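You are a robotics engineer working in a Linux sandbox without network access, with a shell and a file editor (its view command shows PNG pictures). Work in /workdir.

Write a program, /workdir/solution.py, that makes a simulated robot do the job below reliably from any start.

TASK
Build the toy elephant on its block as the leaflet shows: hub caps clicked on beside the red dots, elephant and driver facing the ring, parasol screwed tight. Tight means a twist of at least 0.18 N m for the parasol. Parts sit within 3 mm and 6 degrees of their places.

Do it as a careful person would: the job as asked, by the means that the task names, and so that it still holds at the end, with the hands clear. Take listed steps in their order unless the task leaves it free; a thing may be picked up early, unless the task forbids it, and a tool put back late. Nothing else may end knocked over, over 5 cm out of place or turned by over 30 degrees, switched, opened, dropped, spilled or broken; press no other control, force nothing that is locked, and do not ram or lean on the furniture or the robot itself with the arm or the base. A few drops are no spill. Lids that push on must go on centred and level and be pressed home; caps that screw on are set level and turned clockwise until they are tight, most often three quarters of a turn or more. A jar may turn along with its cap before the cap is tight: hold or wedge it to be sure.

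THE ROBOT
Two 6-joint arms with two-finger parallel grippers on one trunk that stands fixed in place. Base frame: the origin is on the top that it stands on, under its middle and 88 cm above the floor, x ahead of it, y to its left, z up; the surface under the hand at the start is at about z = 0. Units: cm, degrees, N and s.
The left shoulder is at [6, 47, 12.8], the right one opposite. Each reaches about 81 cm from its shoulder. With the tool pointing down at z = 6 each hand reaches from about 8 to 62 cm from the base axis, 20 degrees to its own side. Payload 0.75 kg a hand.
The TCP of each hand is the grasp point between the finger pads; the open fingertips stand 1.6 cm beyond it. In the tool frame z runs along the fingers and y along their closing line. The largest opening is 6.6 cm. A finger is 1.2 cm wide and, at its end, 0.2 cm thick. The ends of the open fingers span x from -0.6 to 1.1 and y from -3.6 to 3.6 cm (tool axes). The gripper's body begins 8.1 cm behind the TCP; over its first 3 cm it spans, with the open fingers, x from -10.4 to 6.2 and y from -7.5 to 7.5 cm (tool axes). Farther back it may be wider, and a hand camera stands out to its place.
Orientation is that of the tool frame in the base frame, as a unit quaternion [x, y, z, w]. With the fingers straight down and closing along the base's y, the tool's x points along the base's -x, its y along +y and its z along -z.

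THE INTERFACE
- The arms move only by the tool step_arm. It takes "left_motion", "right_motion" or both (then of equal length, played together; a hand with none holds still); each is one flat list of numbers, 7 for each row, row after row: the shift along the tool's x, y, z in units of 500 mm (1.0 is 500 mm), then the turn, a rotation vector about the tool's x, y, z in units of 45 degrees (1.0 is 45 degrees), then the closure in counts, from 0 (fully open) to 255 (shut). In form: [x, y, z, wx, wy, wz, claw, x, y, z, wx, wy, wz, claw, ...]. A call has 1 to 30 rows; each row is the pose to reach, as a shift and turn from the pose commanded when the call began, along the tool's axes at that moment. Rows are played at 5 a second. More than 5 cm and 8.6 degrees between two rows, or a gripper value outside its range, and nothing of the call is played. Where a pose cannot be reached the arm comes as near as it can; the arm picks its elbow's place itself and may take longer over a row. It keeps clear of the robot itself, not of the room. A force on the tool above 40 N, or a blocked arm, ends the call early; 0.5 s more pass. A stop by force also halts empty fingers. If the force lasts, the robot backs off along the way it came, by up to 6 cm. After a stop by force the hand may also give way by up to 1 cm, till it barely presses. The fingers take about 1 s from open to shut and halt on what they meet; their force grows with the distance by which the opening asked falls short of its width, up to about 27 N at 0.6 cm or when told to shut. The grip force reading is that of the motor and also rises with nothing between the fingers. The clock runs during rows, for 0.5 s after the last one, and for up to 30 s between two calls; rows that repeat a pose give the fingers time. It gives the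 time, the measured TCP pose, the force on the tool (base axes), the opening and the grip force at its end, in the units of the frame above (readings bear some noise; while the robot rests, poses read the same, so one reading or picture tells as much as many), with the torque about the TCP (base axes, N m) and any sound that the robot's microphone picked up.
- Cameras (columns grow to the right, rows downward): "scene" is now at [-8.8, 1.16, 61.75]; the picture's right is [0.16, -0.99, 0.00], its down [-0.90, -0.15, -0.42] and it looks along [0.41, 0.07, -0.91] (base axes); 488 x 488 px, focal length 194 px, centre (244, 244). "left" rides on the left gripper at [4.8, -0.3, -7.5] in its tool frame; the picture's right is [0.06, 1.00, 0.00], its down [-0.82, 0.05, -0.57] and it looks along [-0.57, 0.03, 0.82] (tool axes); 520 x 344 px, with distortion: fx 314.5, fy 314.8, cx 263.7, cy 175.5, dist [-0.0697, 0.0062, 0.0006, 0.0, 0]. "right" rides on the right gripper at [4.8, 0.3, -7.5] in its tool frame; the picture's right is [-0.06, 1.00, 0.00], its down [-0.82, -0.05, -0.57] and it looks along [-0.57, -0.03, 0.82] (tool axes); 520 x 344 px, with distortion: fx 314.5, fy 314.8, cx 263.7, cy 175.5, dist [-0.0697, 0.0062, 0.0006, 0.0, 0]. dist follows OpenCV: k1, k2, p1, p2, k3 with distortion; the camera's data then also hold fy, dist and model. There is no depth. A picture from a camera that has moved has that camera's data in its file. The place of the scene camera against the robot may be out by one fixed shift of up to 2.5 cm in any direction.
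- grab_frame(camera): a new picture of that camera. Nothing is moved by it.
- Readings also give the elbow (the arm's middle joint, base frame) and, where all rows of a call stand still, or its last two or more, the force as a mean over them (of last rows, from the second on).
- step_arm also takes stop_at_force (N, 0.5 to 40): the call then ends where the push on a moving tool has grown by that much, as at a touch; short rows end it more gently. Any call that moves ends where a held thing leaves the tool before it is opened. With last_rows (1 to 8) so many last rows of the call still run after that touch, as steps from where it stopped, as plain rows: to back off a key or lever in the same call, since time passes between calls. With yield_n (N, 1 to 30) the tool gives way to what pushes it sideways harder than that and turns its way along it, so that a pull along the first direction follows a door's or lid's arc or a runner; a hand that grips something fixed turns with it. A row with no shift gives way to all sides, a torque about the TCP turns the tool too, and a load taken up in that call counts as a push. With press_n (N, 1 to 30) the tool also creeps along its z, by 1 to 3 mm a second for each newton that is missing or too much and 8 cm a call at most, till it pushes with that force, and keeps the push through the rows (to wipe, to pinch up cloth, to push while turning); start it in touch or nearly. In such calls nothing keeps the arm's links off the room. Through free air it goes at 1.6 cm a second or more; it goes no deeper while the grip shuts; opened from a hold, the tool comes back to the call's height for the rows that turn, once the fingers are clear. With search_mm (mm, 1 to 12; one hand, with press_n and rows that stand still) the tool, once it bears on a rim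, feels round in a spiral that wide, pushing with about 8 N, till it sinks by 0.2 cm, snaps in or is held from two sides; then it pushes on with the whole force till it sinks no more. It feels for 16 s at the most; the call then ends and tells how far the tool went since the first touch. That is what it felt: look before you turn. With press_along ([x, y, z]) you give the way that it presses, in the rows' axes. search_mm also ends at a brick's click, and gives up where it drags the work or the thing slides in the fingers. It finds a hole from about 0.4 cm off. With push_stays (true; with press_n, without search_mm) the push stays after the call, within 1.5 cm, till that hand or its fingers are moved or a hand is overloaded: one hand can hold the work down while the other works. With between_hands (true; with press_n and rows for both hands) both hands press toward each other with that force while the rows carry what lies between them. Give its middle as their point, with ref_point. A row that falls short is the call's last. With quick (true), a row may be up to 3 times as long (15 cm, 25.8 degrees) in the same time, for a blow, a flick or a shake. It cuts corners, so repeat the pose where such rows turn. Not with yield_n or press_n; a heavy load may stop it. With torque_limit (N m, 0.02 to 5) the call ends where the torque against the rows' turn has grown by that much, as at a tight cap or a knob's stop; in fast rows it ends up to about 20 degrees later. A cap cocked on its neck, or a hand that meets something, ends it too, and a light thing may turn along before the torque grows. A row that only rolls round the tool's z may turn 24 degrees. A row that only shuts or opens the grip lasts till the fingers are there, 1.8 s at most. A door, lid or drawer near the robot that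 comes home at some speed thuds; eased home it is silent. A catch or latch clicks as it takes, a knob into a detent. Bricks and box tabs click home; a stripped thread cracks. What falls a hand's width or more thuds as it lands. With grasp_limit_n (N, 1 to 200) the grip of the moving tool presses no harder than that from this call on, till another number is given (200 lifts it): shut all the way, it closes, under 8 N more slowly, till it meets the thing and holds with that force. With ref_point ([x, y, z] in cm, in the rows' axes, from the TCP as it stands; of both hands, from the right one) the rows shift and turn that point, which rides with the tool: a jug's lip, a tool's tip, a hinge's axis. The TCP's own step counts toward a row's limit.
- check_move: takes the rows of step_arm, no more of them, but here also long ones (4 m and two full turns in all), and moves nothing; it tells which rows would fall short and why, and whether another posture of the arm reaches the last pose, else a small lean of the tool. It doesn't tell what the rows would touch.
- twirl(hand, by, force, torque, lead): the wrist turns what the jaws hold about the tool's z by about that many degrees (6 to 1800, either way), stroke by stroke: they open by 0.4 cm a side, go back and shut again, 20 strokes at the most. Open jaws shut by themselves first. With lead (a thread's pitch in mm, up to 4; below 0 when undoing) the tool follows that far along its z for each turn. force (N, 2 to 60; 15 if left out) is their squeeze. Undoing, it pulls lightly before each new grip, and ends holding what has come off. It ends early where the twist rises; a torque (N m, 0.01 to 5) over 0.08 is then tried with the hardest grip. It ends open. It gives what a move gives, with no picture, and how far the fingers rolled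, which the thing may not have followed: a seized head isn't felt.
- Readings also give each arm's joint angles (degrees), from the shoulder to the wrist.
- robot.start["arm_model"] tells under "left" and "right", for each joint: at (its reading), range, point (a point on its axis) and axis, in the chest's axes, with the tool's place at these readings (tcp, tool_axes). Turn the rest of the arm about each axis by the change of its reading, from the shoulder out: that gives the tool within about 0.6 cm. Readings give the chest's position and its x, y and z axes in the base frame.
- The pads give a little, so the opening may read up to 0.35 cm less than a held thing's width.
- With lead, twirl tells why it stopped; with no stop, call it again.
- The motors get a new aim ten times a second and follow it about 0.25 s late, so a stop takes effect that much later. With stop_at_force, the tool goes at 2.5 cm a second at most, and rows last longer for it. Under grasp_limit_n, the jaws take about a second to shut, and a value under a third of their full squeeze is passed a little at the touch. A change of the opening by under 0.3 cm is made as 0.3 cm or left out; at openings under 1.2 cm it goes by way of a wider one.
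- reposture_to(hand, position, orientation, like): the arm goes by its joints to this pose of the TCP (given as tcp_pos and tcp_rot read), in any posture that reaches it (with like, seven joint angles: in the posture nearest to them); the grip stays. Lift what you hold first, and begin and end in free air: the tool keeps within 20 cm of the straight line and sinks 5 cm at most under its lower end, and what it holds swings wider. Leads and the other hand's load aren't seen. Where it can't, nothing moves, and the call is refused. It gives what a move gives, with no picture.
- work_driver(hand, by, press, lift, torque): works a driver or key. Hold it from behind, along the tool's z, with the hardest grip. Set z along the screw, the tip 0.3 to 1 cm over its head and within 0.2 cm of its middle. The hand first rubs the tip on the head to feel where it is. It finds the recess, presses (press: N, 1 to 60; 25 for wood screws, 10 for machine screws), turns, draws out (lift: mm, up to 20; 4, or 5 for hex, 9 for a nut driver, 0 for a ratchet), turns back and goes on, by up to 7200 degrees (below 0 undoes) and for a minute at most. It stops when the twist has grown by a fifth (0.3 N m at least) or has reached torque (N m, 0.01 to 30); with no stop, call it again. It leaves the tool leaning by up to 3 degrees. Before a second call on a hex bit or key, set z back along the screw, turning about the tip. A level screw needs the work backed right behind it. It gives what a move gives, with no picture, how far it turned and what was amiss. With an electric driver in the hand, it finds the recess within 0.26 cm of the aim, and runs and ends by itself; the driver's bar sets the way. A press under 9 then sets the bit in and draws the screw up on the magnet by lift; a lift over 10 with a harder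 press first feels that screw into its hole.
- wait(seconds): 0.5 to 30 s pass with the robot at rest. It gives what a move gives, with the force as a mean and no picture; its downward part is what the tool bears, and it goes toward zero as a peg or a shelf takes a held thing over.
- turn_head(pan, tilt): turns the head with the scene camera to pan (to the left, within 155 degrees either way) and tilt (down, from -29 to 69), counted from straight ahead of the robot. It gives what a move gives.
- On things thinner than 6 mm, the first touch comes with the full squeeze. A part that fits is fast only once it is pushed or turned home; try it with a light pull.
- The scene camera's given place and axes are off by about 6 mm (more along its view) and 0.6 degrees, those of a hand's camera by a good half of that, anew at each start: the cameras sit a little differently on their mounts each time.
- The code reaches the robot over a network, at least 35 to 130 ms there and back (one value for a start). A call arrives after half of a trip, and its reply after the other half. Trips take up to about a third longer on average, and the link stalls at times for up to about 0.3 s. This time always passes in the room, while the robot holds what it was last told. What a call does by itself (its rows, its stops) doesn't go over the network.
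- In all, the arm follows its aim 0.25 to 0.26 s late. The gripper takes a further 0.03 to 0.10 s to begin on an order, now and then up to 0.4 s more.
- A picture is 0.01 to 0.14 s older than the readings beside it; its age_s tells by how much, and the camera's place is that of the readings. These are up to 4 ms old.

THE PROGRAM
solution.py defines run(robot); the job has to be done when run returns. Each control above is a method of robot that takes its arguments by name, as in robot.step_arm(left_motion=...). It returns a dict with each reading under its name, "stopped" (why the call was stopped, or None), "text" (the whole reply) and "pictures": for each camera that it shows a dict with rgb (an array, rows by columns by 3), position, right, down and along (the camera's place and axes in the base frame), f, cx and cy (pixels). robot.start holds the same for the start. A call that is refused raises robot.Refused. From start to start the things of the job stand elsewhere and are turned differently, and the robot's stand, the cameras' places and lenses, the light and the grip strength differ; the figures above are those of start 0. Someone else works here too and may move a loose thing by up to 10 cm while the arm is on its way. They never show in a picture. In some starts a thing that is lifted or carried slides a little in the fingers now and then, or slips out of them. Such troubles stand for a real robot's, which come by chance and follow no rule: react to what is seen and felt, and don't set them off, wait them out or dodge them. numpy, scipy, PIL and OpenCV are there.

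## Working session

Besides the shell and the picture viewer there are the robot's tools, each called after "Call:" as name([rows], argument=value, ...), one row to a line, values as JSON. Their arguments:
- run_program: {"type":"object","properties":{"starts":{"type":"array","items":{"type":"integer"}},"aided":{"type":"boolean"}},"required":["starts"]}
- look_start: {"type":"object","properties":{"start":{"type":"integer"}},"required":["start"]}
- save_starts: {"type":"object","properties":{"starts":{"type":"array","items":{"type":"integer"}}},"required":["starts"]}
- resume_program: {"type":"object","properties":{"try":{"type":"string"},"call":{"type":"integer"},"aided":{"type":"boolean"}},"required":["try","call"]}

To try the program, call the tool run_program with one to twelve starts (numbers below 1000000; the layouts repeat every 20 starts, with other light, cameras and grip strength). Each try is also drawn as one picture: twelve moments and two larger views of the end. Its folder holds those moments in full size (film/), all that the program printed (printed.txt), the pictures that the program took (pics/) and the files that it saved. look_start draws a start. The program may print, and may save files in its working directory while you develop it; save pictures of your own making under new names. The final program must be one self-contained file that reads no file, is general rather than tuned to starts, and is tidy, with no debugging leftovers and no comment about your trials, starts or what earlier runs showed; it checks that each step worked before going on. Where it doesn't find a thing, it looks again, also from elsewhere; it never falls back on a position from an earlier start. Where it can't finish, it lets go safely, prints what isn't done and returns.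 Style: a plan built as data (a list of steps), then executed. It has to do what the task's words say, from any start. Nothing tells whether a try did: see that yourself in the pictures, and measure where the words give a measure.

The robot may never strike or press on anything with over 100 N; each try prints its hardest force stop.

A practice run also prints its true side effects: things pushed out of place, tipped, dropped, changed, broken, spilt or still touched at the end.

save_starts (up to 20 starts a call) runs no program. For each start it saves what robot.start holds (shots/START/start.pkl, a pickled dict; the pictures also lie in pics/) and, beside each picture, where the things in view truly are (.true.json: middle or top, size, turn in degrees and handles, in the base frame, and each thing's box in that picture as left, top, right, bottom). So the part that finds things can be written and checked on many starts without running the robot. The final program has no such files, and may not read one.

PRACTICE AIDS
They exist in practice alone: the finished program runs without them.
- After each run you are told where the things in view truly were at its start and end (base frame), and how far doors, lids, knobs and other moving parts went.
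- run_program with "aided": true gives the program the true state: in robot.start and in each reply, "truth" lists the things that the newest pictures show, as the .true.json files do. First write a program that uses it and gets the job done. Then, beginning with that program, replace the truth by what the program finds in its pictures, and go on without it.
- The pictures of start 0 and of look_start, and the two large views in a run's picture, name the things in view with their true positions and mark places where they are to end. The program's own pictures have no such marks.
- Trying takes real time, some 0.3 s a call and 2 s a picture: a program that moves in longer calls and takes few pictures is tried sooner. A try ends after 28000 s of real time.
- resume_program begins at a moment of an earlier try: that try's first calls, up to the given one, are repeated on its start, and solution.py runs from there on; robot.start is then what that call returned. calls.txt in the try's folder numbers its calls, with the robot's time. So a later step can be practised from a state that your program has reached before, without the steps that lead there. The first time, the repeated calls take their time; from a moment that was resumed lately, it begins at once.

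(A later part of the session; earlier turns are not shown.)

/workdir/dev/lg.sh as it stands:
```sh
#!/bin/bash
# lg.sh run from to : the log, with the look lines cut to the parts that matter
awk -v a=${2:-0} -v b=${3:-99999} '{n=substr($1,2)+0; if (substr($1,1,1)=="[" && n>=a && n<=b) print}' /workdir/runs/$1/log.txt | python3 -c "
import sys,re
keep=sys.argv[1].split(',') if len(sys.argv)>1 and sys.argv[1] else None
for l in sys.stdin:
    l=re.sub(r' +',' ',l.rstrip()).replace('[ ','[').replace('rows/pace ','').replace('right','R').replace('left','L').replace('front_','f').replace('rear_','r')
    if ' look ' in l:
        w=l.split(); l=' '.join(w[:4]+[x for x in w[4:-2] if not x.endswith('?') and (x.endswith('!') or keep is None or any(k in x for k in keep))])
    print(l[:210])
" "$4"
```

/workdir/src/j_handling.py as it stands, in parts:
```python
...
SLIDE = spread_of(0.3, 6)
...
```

```bash
cd /workdir; cat > dev/ov.sh <<'E'
#!/bin/bash
# ov.sh run [from to]: an outline of a run
/workdir/dev/lg.sh $1 ${2:-0} ${3:-99999} | awk '/STEP|DONE|PICK|PUT|SLIDE|TROUBLE|RECOVER|HUNT|INSPECT|END|REPLY|CONFIRM.*False/' | sed 's/ z \[.*//; s/^\[\([0-9]*\) [0-9]*\]/\1/; s/ cost / c/; s/ lean / l/; s/REPLY step_arm//' | cut -c1-90 | awk '/STEP/{printf "\n"} {printf "%s; ", $0} END{print ""}'
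E
chmod +x dev/ov.sh; dev/ov.sh 027_start23; grep TWIST runs/027_start23/log.txt | sed 's/.*TWIST //; s/ Mz.*//' | tr '\n' ' '
```

```text
18 STEP front axle; 18 SLIDE rest; 18 PICK rest L c0.0 l0; 32 PICK front axle L c2.7 l-100; 61 DONE front axle [0.08 0.07 0.56]; 
63 STEP rear axle; 63 PICK elephant L c0.4 l10; 76 PUT elephant [17.03 4.17 0.5 ] [0. 0. 1.]; 84 PICK rear axle L c1.5 l-110; 110 DONE rear axle [0.19 0.04 0.37]; 
112 STEP front wheel; 112 PICK front wheel R c1.7 l70; 150 DONE front wheel [0.01 0.07 0.93]; 
153 STEP rear wheel; 153 PICK rear wheel R c2.6 l70; 192 DONE rear wheel [0.05 0.13 1.11]; 
195 STEP front cap; 195 PICK front cap R c3.6 l70; 233  None {'heard': 'snap'}; 242 DONE front cap [0.2 0.11 0.37]; 
245 STEP rear cap; 245 PICK rear cap R c4.9 l70; 288  None {'heard': 'snap'}; 297 DONE rear cap [0.13 0.04 0.37]; 
300 STEP elephant; 300 PICK elephant L c0.9 l10; 326 DONE elephant [-0.05 0.09 1.45]; 
329 STEP saddle; 329 PICK saddle L c1.2 l-10; 362 DONE saddle [0.03 0.07 0.55]; 
364 STEP seat; 364 PICK seat L c1.2 l-40; 390 DONE seat [0.07 0.07 0.8 ]; 
392 STEP driver; 392 PICK driver R c4.0 l-10; 420 DONE driver [-0.03 0.07 0.39]; 
423 STEP parasol; 423 PICK parasol R c1.6 l-50; 453 PICK parasol L c2.9 l-10; 615 DONE parasol [0.06 0.15 1.06]; 617 INSPECT front axle True [-0.02 0.07 0.48]; 617 INSPECT rear axle True [0.05 0.03 0.54]; 619 INSPECT front wheel True [0.13 0.07 1.81]; 621 INSPECT rear wheel True [0.09 0.09 1.15]; 623 INSPECT front cap True [0.1 0.01 1.21]; 625 INSPECT rear cap True [0.05 0.02 0.47]; 627 INSPECT elephant True [-0.03 0.03 1.28]; 627 INSPECT saddle True [0.03 0.05 0.76]; 627 INSPECT seat True [0.04 0.02 0.57]; 629 INSPECT driver True [0.01 0.04 0.64]; 631 INSPECT parasol True [0.06 0.13 0.32]; 632 END [] cpu 54; 
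0.03 0.02 0.04 0.03 0.01 0.09 -0.02 -0.01 0.01 -0.02 0.09 0.05 -0.02 0.06 -0.01 0.04 0.04 0.02 0.04 -0.02 0.09 0.07 0.02 -0.00 0.00 0.05 0.04 0.01 0.04 0.03 0.04 -0.01 -0.02 0.03 0.05 0.09 0.03 0.00 0.00 -0.00 0.08 0.06 -0.01 0.04 0.04 0.09 0.04 0.04 0.00 0.05 0.13 0.06 0.03 0.02 0.02 0.09 0.10 0.03 0.04 0.04 0.11 0.05 0.03 0.01 0.03 0.10 0.08 -0.00 -0.00 0.06 0.05 0.09 0.09 0.41 
```

View /workdir/runs/027_start23/film.png

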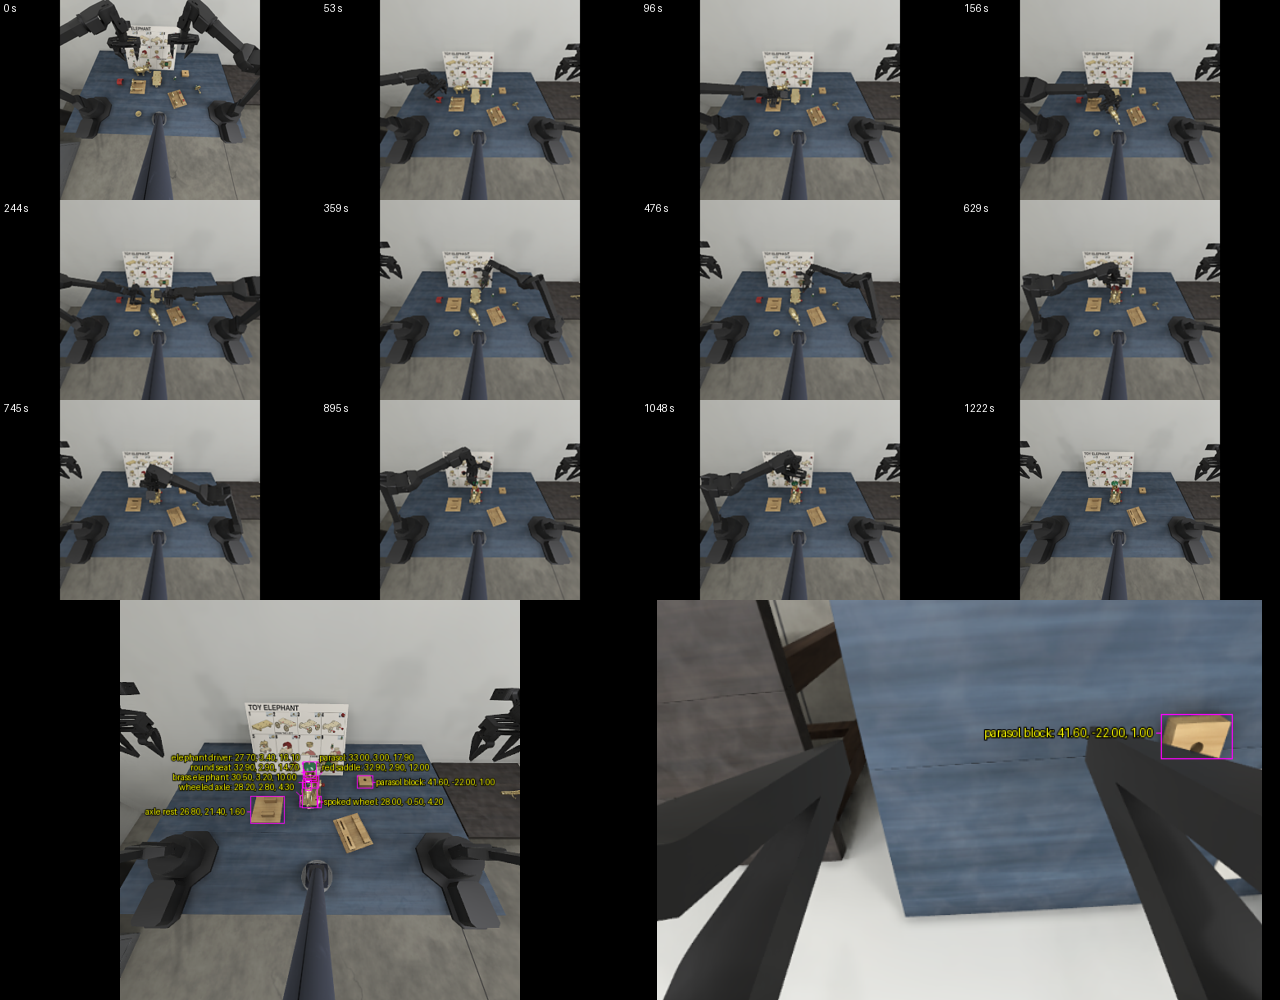

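```bash
cd /workdir && dev/lg.sh 027_start23 600 616 parasol | cut -c1-170; ls runs/027_start23/states; for r in 25 26 31; do dev/ov.sh 027_start$r; done
```

```text
[600 1150] move L 0.6 err [0.02 0.05 0.02] at [33.41 2.46 20.37] F [-10.9 15.8 0.1] op 4.68 TWIST -0.00 Mz 0.07
[601 1152] move L 0.6 err [0.03 0.05 0.01] at [33.38 2.46 20.36] F [-12.1 14.6 -0.7] op 4.68 TWIST -0.00 Mz 0.08
[602 1155] move L 0.6 err [0.06 -0.01 0.02] at [33.35 2.41 20.37] F [-13.4 17.6 0.1] op 4.68 TWIST 0.06 Mz 0.15
[604 1158] grip L 6.60 -> 6.58 0.1
[605 1164] move L 1.0 err [0.08 -0.02 -0.01] at [33.57 2.5 20.33] F [5.9 -8.1 3.1] op 6.58
[606 1164] look L parasol:0.60/399
[606 1164] tip [0.13 0.08 0.06] sd [0.03 0.02 0.04] rot [-0.47 -0.95 1.63]
[607 1166] move L 0.3 err [0.03 0.04 -0.04] at [33.51 2.56 20.27] F [3.1 -3.2 0.9] op 6.58
[608 1167] grip L 0.00 -> 4.63 24.9
[609 1170] move L 0.6 err [0.05 0.08 -0.05] at [33.5 2.56 20.26] F [10.2 -18.7 8.5] op 4.63 TWIST 0.05 Mz 0.07
[610 1173] move L 0.6 err [0.03 0.12 -0.06] at [33.45 2.56 20.25] F [4.5 -8.1 0.9] op 4.63 TWIST 0.09 Mz 0.13
[611 1175] move L 0.6 err [0.12 -0.02 -0.05] at [33.5 2.4 20.26] F [5.7 -10.9 14.6] op 4.63 TWIST 0.09 Mz 0.13
[612 1178] move L 0.6 err [0.09 0.05 -0.05] at [33.42 2.46 20.27] F [-12.6 16.7 0.7] op 4.62 TWIST 0.41 Mz 0.51
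[614 1180] grip L 6.60 -> 6.59 0.0
[615 1183] move L 0.25 err [0. -0.01 -0.08] at [33.5 3.09 24.14] F [8.7 -13.2 8.6] op 6.59
[615 1183] DONE parasol [0.06 0.15 1.06]
[615 1183] STATE 11
[616 1188] move L 1.0 err [0.06 0.07 0.09] at [28.59 46.87 30.35] F [2. 0.9 0.4] op 6.59
0.pkl
1.pkl
10.pkl
11.pkl
2.pkl
3.pkl
4.pkl
5.pkl
6.pkl
7.pkl
8.pkl
9.pkl

15 STEP front axle; 15 PICK saddle L c1.1 l-30; 26 PUT saddle [6. 18. 3.2] [0. 0. 1.]; 34 PICK front axle L c2.4 l-110; 63 DONE front axle [0.18 0.04 0.68]; 
65 STEP rear axle; 65 PICK rear axle L c1.5 l-110; 94 DONE rear axle [0.17 0.05 0.3 ]; 
96 STEP front wheel; 96 PICK front wheel R c1.6 l60; 135 DONE front wheel [0.11 0.08 1.66]; 
139 STEP rear wheel; 139 PICK rear wheel R c3.1 l60; 185 DONE rear wheel [-0.04 0.09 0.57]; 
188 STEP front cap; 188 PICK front cap R c3.9 l70; 241 TROUBLE the front cap does not go in; 241 RECOVER; 246 PUT front cap [18. -5.24 0.8 ] [1. 0. 0.]; 
256 STEP front cap; 256 PICK front cap R c2.6 l70; 311 TROUBLE the front cap does not go in; 311 RECOVER; 316 PUT front cap [18. -5.24 0.8 ] [1. 0. 0.]; 
326 STEP front cap; 326 PICK front cap R c3.2 l70; 385 TROUBLE the front cap does not go in; 385 RECOVER; 390 TROUBLE there is no place to put the front cap down; 390 RECOVER; 392 TROUBLE there is no place to put the front cap down; 392 RECOVER; 394 TROUBLE there is no place to put the front cap down; 396 CONFIRM front cap False; 396 HUNT front cap; 397 CONFIRM front cap False; 406 CONFIRM front cap False; 411 CONFIRM front cap False; 417 CONFIRM front cap False; 421 CONFIRM front cap False; 427 CONFIRM front cap False; 431 CONFIRM front cap False; 431 TROUBLE the front cap is nowhere to be seen; 431 RECOVER; 435 PUT front cap [9. -6.76 0.8 ] [1. 0. 0.]; 441  None {'heard': 'thud'}; 442  None {'R hand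 out of reach, approached as far as the arm can': "row 7 (row 7: the arm; 447 HUNT front cap; 450 CONFIRM front cap False; 455 CONFIRM front cap False; 460 CONFIRM front cap False; 464 CONFIRM front cap False; 469 CONFIRM front cap False; 475 CONFIRM front cap False; 480 CONFIRM front cap False; 486 CONFIRM front cap False; 493 CONFIRM front cap False; 499 CONFIRM front cap False; 505 CONFIRM front cap False; 514 CONFIRM front cap False; 519 CONFIRM front cap False; 523 CONFIRM front cap False; 527 TROUBLE the front cap is nowhere to be seen; 527 RECOVER; 533 END ['front cap', 'rear cap', 'elephant', 'saddle', 'seat', 'driver', 'parasol'] cpu 6; 

15 STEP front axle; 15 SLIDE rest; 15 PICK rest L c0.0 l0; 29 PICK front axle L c4.8 l-110; 57 DONE front axle [0.26 0.08 0.9 ]; 
62 STEP rear axle; 62 PICK rear axle L c1.6 l-100; 92 INSPECT rear axle True [0.18 0.34 2.08]; 92 TROUBLE the rear axle does not sit in its place; 92 RECOVER; 98 INSPECT rear axle True [0.18 0.34 2.08]; 
98 STEP rear axle; 98 PICK rear axle L c1.8 l-110; 126 DONE rear axle [0.09 0.13 0.39]; 
128 STEP front wheel; 128 PICK front wheel R c5.0 l70; 164 DONE front wheel [0.06 0.08 3.76]; 
167 STEP rear wheel; 167 PICK rear wheel R c3.8 l80; 207 DONE rear wheel [-0.04 0.18 1.38]; 
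210 STEP front cap; 210 PICK front cap R c5.6 l70; 248  None {'heard': 'snap'}; 258 DONE front cap [0.11 0.01 0.59]; 
261 STEP rear cap; 261 TROUBLE no hand finds a way to move the rear cap; 261 RECOVER; 
268 STEP rear cap; 268 TROUBLE no hand finds a way to move the rear cap; 268 RECOVER; 
276 STEP rear cap; 276 TROUBLE no hand finds a way to move the rear cap; 276 RECOVER; 
284 STEP rear cap; 284 TROUBLE no hand finds a way to move the rear cap; 284 RECOVER; 
292 STEP rear cap; 292 TROUBLE no hand finds a way to move the rear cap; 292 RECOVER; 297 END ['rear cap', 'elephant', 'saddle', 'seat', 'driver', 'parasol'] cpu 69; 

16 STEP front axle; 16 PICK front axle L c5.3 l-110; 46 DONE front axle [0.43 0.09 0.79]; 
48 STEP rear axle; 48 PICK elephant L c0.0 l0; 58 PUT elephant [32.35 27. 0.5 ] [0. 0. 1.]; 66 PICK rear axle L c2.2 l-90; 93 DONE rear axle [0.18 0.05 0.3 ]; 
95 STEP front wheel; 95 TROUBLE no hand can bring the front wheel to its place; 95 RECOVER; 
102 STEP front wheel; 102 TROUBLE no hand can bring the front wheel to its place; 102 RECOVER; 
110 STEP front wheel; 110 TROUBLE no hand can bring the front wheel to its place; 110 RECOVER; 
118 STEP front wheel; 118 TROUBLE no hand can bring the front wheel to its place; 118 RECOVER; 
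126 STEP front wheel; 126 TROUBLE no hand can bring the front wheel to its place; 126 RECOVER; 131 END ['front axle', 'front wheel', 'rear wheel', 'front cap', 'rear cap', 'elephant', '; 
```

```bash
cd /workdir; wc -l src/* dev/*.py; ls runs | tail -20; cat src/m_plan.py; cat src/l_builder.py
```

```text
    96 src/a_geometry.py
   118 src/b_shapes.py
    65 src/c_kinematics.py
   158 src/c_models.py
   240 src/d_vision.py
   186 src/e_belief.py
   212 src/f_scene.py
   319 src/g_hand.py
   148 src/h_eyes.py
    81 src/i_grips.py
   176 src/j_handling.py
   218 src/k_builder.py
   129 src/l_builder.py
    20 src/m_plan.py
    18 dev/an1.py
    16 dev/an2.py
     9 dev/an3.py
    83 dev/ba.py
    97 dev/base0.py
     6 dev/build.py
    41 dev/dry.py
    38 dev/fit1.py
    24 dev/fric.py
    69 dev/gba.py
    52 dev/hooks.py
    20 dev/kin0.py
    25 dev/kinerr.py
    43 dev/kinfit.py
    22 dev/lib.py
    32 dev/m_cart.py
    50 dev/m_finger.py
    12 dev/mk.py
    15 dev/plot.py
    50 dev/refine.py
    17 dev/replay.py
    14 dev/sheet.py
    19 dev/show.py
    20 dev/stiff.py
     3 dev/sub.py
    19 dev/t_search.py
    12 dev/topview.py
     9 dev/tr.py
    31 dev/truescene.py
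    39 dev/tune.py
    22 dev/x_hyst.py
    62 dev/x_job.py
    20 dev/x_settle.py
     7 dev/x_survey.py
    19 dev/x_torque.py
    10 dev/zoom.py
  3211 total
014_start0
014_start3
015_start3
016_start3
017_start11
017_start2
017_start4
018_start3
019_start4
020_start4
021_start3
022_start3
023_start11
024_start11
025_start11
026_start11
027_start23
027_start25
027_start26
027_start31
# ---------------------------------------------------------------- the plan

PLAN = [
    *(Step(f"{end} axle", "cart", shift(4.42 * sign, 3.7, -1.35) @ rx(90), -Y, 8.35, (0, 0, 8.87), gap=-0.4, proud=0.8)
      for end, sign in ENDS.items()),
    *(Step(f"{end} wheel", f"{end} axle", shift(0, 0, 7.42), -Z, 1.95, (0, 0, -0.5), backed=True, proud=0.4)
      for end in ENDS),
    *(Step(f"{end} cap", f"{end} axle", shift(0, 0, 7.97), -Z, 0.9, (0, 0, 0), backed=True, finish="click")
      for end in ENDS),
    Step("elephant", "cart", shift(0.19, 0, 0), -Z, 0.5, (0, 0, -0.5)),
    Step("saddle", "elephant", shift(0, 0, 7.83), -Z, 1.52, (0, 0, 0)),
    Step("seat", "elephant", shift(0, 0, 8.1), -Z, 1.25, (0, 0, 0)),
    Step("driver", "elephant", shift(-4.83, 0, 8.4), -Z, 0.68, (0, 0, 0)),
    Step("parasol", "elephant", shift(0, 0, 8.45), -Z, 0.91, (0, 0, 0), proud=0.58, finish="screw"),
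]


def run(robot):
    undone = Builder(robot, PLAN).build()
    print(f"Not done: {', '.join(undone)}." if undone else "The toy elephant is built.")
# ---------------------------------------------------------------- carrying out a plan

TRIES = 5


class Builder(Fitter):
    """Works through the steps in their order, checks each, and makes good what goes wrong."""

    def __init__(self, robot, plan):
        super().__init__(robot, plan)
        self.done = set()

    def sits(self, step, proud=0.25):
        left, aside, turned = self.misfit(step)
        return self.is_on(step) and left < proud and aside < 0.3 and turned < 6

    def inspect(self, step):
        """Looks at a fitted part from its side; one that is gone counts as lost."""
        part = self.scene[step.part]
        hand = self.eyes.go_and_see(part.middle, 17 + part.shape.radius, 45, self.way_in(step), self.scene.family(part))
        self.scene.loosen(part, spread_of((0.03, 0.03, 0.1), (0.5, 0.5, 2)))
        part.confirmed = not hand or self.eyes.look(hand, {part: SLIDE}).get(part) is not False
        if not part.confirmed:
            self.done -= {member.name for member in self.scene.family(part)}
            self.scene.forget(part)

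    def take_stock(self):
        """Looks again at all that is in doubt; gives the next step, if there is one."""
        self.eyes.survey()
        for step in self.steps.values():
            if self.is_on(step) and not self.scene[step.part].confirmed:
                self.inspect(step)
                if not self.is_on(step):
                    self.eyes.survey()
        return next((step for step in self.steps.values() if step.part not in self.done), None)

    def carry_out(self, step):
        part, self.scene.sounds = self.scene[step.part], ""
        if step.finish == "click" or not self.sits(step, step.proud):
            self.clear_way(step)
            hand = self.fetch(step)
            self.mate(hand, step)
            if step.finish == "click":
                self.done.add(step.part)
            self.let_go(hand, self.scene[step.base])
            if step.backed:
                self.unbrace(hand.other, self.steps[step.base])
            self.scene.loosen(part, spread_of(0.08, 1))
            if not self.eyes.look(hand, {part: SLIDE}).get(part) or not self.sits(step, step.proud):
                self.inspect(step)
            if not self.sits(step, step.proud) and step.part not in self.done:
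                raise Trouble(f"the {part.name} does not sit in its place")
        if step.finish == "screw":
            self.screw(step)
        self.done.add(step.part)

    def note_loss(self, hand):
        """Takes a thing that has left the fingers to be back where it came from, on its base, or lost."""
        scene, thing = self.scene, hand.held
        step, nest = self.steps[thing.name], NESTS.get(thing.name)
        hand.held, thing.confirmed = None, False
        scene.attach(thing, None)
        left, aside, _ = self.misfit(step)
        left *= self.way_in(step)[2] > -0.9
        if aside < 0.6 and left < step.travel:
            scene.reset(thing, scene[step.base], shift(-step.way * left) @ step.seat, spread_of(0.15, 2))
        elif nest and norm((thing.pose - scene[nest[0]].pose @ nest[1])[:2, 3]) < 2.5:
            scene.reset(thing, scene[nest[0]], nest[1], 4 * spread_of(*nest[2:]))
        else:
            scene.forget(thing)

    def recover(self, step):
        """Gets the hands free and empty after a setback."""
        if step:
            part = self.scene[step.part]
            part.confirmed = False
            if part.parent in map(self.scene.__getitem__, FIXTURES):
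                part.parent.confirmed = False
        for hand in self.hands:
            hand.take_aim()
            if hand.held and hand.held.name in FIXTURES:
                self.let_go(hand)
            if hand.holds():
                step = self.steps[hand.held.name]
                left, aside, _ = self.misfit(step)
                if left < step.travel + HOVER and aside < 1.5:
                    with suppress(Trouble):
                        hand.glide(shift(self.way_out(step) + left * self.way_in(step)) @ hand.tool.pose, 0.2)
            if hand.held and not hand.holds():
                self.note_loss(hand)
        for hand in sorted(self.hands, key=Hand.holds):
            if hand.held:
                self.set_aside(hand)
            else:
                hand.retreat()

    def attempt(self, action, *arguments):
        """Runs an action; tells whether it went through."""
        try:
            action(*arguments)
        except Trouble as trouble:
            print(f"Setback: {trouble}.")
            return False
        return True

    def advance(self):
        """Does the next step, or looks the finished work over."""
        self.step = self.take_stock()
        if self.step:
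            return self.carry_out(self.step)
        for step in self.steps.values():
            if self.is_on(step):
                self.inspect(step)
        self.finished = len(self.done) == len(self.steps)

    def build(self):
        """Tells what is not done in the end."""
        self.step, self.finished, setbacks = None, False, Counter()
        for hand in self.hands:
            hand.take_aim()
        while not self.finished and max(setbacks.values(), default=0) < TRIES:
            if not self.attempt(self.advance):
                setbacks[self.step and self.step.part] += 1
                any(self.attempt(self.recover, self.step) for _ in range(3))
        for hand in self.hands:
            self.attempt(hand.park)
        return [name for name, step in self.steps.items() if name not in self.done or not self.sits(step, 0.3)]
```

```bash
cd /workdir; cat src/k_builder.py
```

```text
# ---------------------------------------------------------------- fitting the parts

# A part goes to `seat` on `base`, the last `travel` cm along `way` (both in the base's frame); `tip` enters first.
# The fingers need `gap` more room than the part there. With `backed`, the other hand holds the base against the
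# push. Once let go, the part may stand `proud` by so much; `finish` tells how it is made fast.
Step = namedtuple("Step", "part base seat way travel tip gap backed proud finish", defaults=[0.0, False, 0.25, None])
CART_PLAY = spread_of((0.06, 0.06, 0.01), (0.1, 0.1, 0.7))
HOVER, NEARLY = 0.9, 0.3
FINGERTIPS = np.array(list(product((-0.15, 0.85), (-0.15, 0.15), [1.6])))
TIGHT = 0.21  # N m over what it takes to turn the parasol while it runs freely


class Fitter(Handler):
    """Puts parts in their places."""

    def __init__(self, robot, plan):
        super().__init__(robot)
        self.steps = {step.part: step for step in plan}

    def is_on(self, step):
        part = self.scene[step.part]
        return part.found and part.parent is self.scene[step.base]

    def base_pose(self, step):
        """Where a step's base is, or will be once it is fitted itself."""
        below = self.steps.get(step.base)
        return self.scene[step.base].pose if below is None or self.is_on(below) else self.seat_pose(below)

    def seat_pose(self, step, left=0.0):
        return self.base_pose(step) @ shift(-step.way * left) @ step.seat

    def way_in(self, step):
        return self.base_pose(step)[:3, :3] @ step.way

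    def way_out(self, step):
        return -(step.travel + HOVER) * self.way_in(step)

    def misfit(self, step):
        """How far a part has yet to go, how far its tip is off that line, and by how much it is turned."""
        part, base = self.scene[step.part], self.scene[step.base]
        pose = inv(step.seat) @ inv(base.pose) @ part.pose
        pose = max((pose @ turned for turned in look_alikes(part)), key=np.trace)
        off, way = step.tip - apply(pose, step.tip), step.way @ step.seat[:3, :3]
        return off @ way, norm(off - way * (off @ way)), norm(twist_of(pose)[3:5 + bool(part.kind.spins)])

    def place_costs(self, step, but=()):
        return self.costs_at(self.scene[step.part], self.seat_pose(step, NEARLY), self.way_out(step), step.gap, but)

    def clear_way(self, step):
        """Moves aside whatever lies where a part and the hand that brings it have to pass."""
        scene, part = self.scene, self.scene[step.part]
        loose = [thing for thing in scene.things.values() if thing.found and thing.parent is None
                 and thing.name not in STEADY and thing is not part]
        hold = best_hold(part, self.place_costs(step, [member for thing in loose for member in scene.family(thing)]))
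        other = best_hold(part, self.place_costs(step))
        hold = other if other.cost < hold.cost + 2 else hold
        if hold.cost == np.inf:
            raise Trouble(f"no hand can bring the {part.name} to its place")
        seat = self.seat_pose(step) @ hold.turned
        tools = np.array([shift(self.way_out(step) * share) @ seat @ hold.grip.pose for share in np.linspace(0, 1, 16)])
        middles, radii = hold.hand.balls(hold.hand.joints_to(tools), hold.grip.width + PICK_GAP, (part, inv(hold.grip.pose)))
        for thing in loose:
            bodies = [(member.shape, member.pose) for member in scene.family(thing) if member is not part]
            if room_among(bodies, middles, radii, 1).min() < 0.25:
                if thing.name in FIXTURES:
                    self.slide_aside(thing, middles, radii)
                else:
                    self.relay(thing, self.place_costs(self.steps[thing.name]))

    def fetch(self, step):
        """Takes a part in a grip with which it can be fitted; gives the hand."""
        part, place_costs = self.scene[step.part], self.place_costs(step)
        if self.is_on(step):
            way = self.way_out(step)
            return self.pick(part, best_hold(part, self.costs_at(part, part.pose, way, step.gap), place_costs), way)
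        hold = best_hold(part, self.costs_at(part, part.pose), place_costs)
        if hold.cost > best_hold(part, place_costs).cost + 6:
            self.relay(part, place_costs, unless=hold.cost - 5)
            hold = best_hold(part, self.costs_at(part, part.pose), place_costs)
        return self.pick(part, hold)

    def brace(self, hand, step):
        """Sets a hand's shut fingertips behind a fitted axle's hub; gives a function that pushes there."""
        axle, way = self.scene[step.part], self.way_in(step)
        grid = np.array(list(product(range(-40, 41, 20), range(30, 71, 10), range(-90, 91, 45))))
        turns = [rz(heading(way) + aside) @ ry(-lean) @ DOWN @ rz(spin) for aside, lean, spin in grid]

        def tool(turned, left):
            reach = FINGERTIPS @ (way @ turned[:3, :3])
            touch = FINGERTIPS[reach > reach.max() - 0.05].mean(0)
            return shift(apply(self.seat_pose(step, left), (0, 0, -0.5))) @ turned @ shift(-touch)

        joints = hand.joints_to(np.array([[tool(turned, left) for turned in turns] for left in (0, 4)]))
        room = np.min([hand.clearance(joints[0], 0, but=list(self.scene.things.values()), most=4) - 2,
                       hand.clearance(joints[1], FULL_OPENING, but=[axle], most=1.5),
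                       2.5 * hand.clearance(joints[0], 0, but=[axle], alone=True)], 0)
        costs = reach_cost(joints).max(0) + abs(grid - (0, 50, 0)) @ (0.03, 0.04, 0.02)
        costs += np.where(room > 0.3, 4 * np.maximum(1.5 - room, 0), np.inf)
        if costs.min() == np.inf:
            raise Trouble(f"the {hand.side} hand cannot get behind the {axle.name}")
        turned = turns[costs.argmin()]
        self.scene.loosen(axle, spread_of((0.02, 0.02, 0.5), 0.2))
        hand.travel_to(hand.joints_to(tool(turned, max(self.misfit(step)[0], 0) + 4)), opening=FULL_OPENING)
        self.see(hand, axle)
        hand.settle(tool(turned, self.misfit(step)[0] + 1.2), within=0.2)
        self.see(hand, axle)
        hand.grip(0)

        def back(force):
            hand.glide(tool(turned, -0.1), 0.12, free=False, force=way * force)
            self.scene.loosen(self.scene["cart"], CART_PLAY * 4)

        back(0)
        back(4)
        if hand.error_at(tool(turned, 0), FINGERTIPS[0])[0] > 0.7:
            raise Trouble(f"the {axle.name} does not go home")
        spin = rz(heading((inv(step.seat) @ axle.local)[:, 0]))
        self.scene.reset(axle, axle.parent, step.seat @ spin, spread_about((0, 0, 3.7), spread_of(0.04, (0.6, 0.6, 0))))
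        return back

    def unbrace(self, hand, step):
        hand.relax()
        hand.glide(shift(-2.5 * self.way_in(step)) @ hand.tool.pose, 0.25)
        hand.grip(FULL_OPENING)
        self.scene.loosen(self.scene["cart"], CART_PLAY)
        self.eyes.look(hand)

    def mate(self, hand, step):
        """Brings the held part to its place and pushes it on."""
        part, base = hand.held, self.scene[step.base]
        turned = self.best_turn(hand, self.seat_pose(step, NEARLY), self.way_out(step))

        def tool(left):
            return self.seat_pose(step, left) @ turned @ inv(part.local)

        def line_up(left, within, pace):
            hand.settle(tool(left), apply(part.local @ inv(turned), step.tip), within, pace)
            self.watch(hand, observer)

        def push(left, force=0.0):
            hand.glide(tool(left), 0.12, free=False, force=self.way_in(step) * force)
            self.scene.loosen(self.scene["cart"], CART_PLAY)
            self.watch(hand, observer)
            return self.misfit(step)[0] < step.travel - 0.25

        back = observer = None
        hand.travel_to(hand.joints_to(shift(0, 0, 1.5) @ tool(step.travel + HOVER)), 1.2)
        self.watch(hand)
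        if step.backed:
            back = self.brace(hand.other, self.steps[step.base])
            self.watch(hand)
        line_up(step.travel + 0.8, 0.2, 0.3)
        for attempt in range(5):
            if attempt == 1 and step.travel < 1.6 and not step.backed:
                entry = apply(self.seat_pose(step, step.travel), step.tip)
                observer = self.eyes.go_and_see(entry, 19, 35, unit(entry - hand.camera.pose[:3, 3]), [part, base])
            line_up(step.travel + 0.3, 0.08, 0.15)
            if self.misfit(step)[1] > 0.15:
                line_up(step.travel + 0.3, 0.08, 0.15)
            if all(push(max(step.travel - depth, -0.15)) for depth in np.arange(0.6, step.travel + 4.3, 4.2)):
                break
        else:
            raise Trouble(f"the {part.name} does not go in")
        if step.finish == "click":
            for force in (6, 10, 14, 17, 20, 24):
                if "snap" not in self.scene.sounds:
                    back(force + 4)
                    push(self.misfit(step)[0] - 0.1, force)
            if "snap" not in self.scene.sounds:
                raise Trouble(f"the {part.name} does not click on")

    def plan_strokes(self, part):
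        """The hold, and the arc from there in degrees, with which a hand best turns a part clockwise."""
        grips, turns, options = grips_of(part), look_alikes(part), []
        for hand, costs in self.costs_at(part, part.pose, Z, 1.2).items():
            for count in range(2, 11, 2):
                worst = np.max([np.roll(costs, k, 1) for k in range(count + 1)], 0)
                totals = worst + 2 * np.array([[grip.cost] for grip in grips]) + 24 / count
                grip, first = np.unravel_index(totals.argmin(), totals.shape)
                options.append((Hold(totals.min(), hand, grips[grip], turns[first]), 10 * count))
        return min(options, key=lambda option: option[0].cost)

    def screw(self, step):
        """Turns a part that stands on its thread, stroke by stroke, until it is tight."""
        part = self.scene[step.part]
        hold, arc = self.plan_strokes(part)
        hand, spin, twists = hold.hand, rz(heading(part.local[:, 0])) @ hold.turned, []

        def stroke(*span):
            seat = self.seat_pose(step, self.misfit(step)[0]) @ spin
            return hand.joints_to(np.array([seat @ rz(-angle) @ hold.grip.pose for angle in range(*span)]))

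        def turn_on(angle):
            """Turns by 20 degrees, and tells how much harder that went than the free run."""
            if not hand.follow(stroke(angle + 2, angle + 21, 2), 0.6, free=False, force=-3 * Z):
                raise Trouble(f"the {hand.side} hand was stopped as it turned the {part.name}")
            axis = hand.tool.pose[:3, 2]
            twists.append(hand.torque @ axis / axis[2])
            return twists[-1] - (np.median(twists) if len(twists) > 8 else min(*twists, 0.2))

        self.approach(part, hold)
        for _ in range(2200 // arc):
            hand.settle(hand.pose_at(stroke(1)[0]), within=0.12)
            hand.grip(0)
            if abs(hand.opening - hold.grip.width) > 0.45:
                raise Trouble(f"the fingers missed the {part.name}")
            tight = any(turn_on(angle) > TIGHT and self.misfit(step)[0] < 0.22 for angle in range(0, arc, 20))
            hand.relax()
            hand.grip(FULL_OPENING)
            self.scene.loosen(self.scene["cart"], CART_PLAY)
            self.scene.loosen(part, spread_of((0.02, 0.02, 0.06), (0.3, 0.3, 0)))
            if tight:
                return hand.glide(hand.tool.pose @ shift(0, 0, -STAND_OFF), 0.25)
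            hand.follow(stroke(arc, -1, -2))
            self.see(hand, part)
        raise Trouble(f"the {part.name} does not get tight")
```

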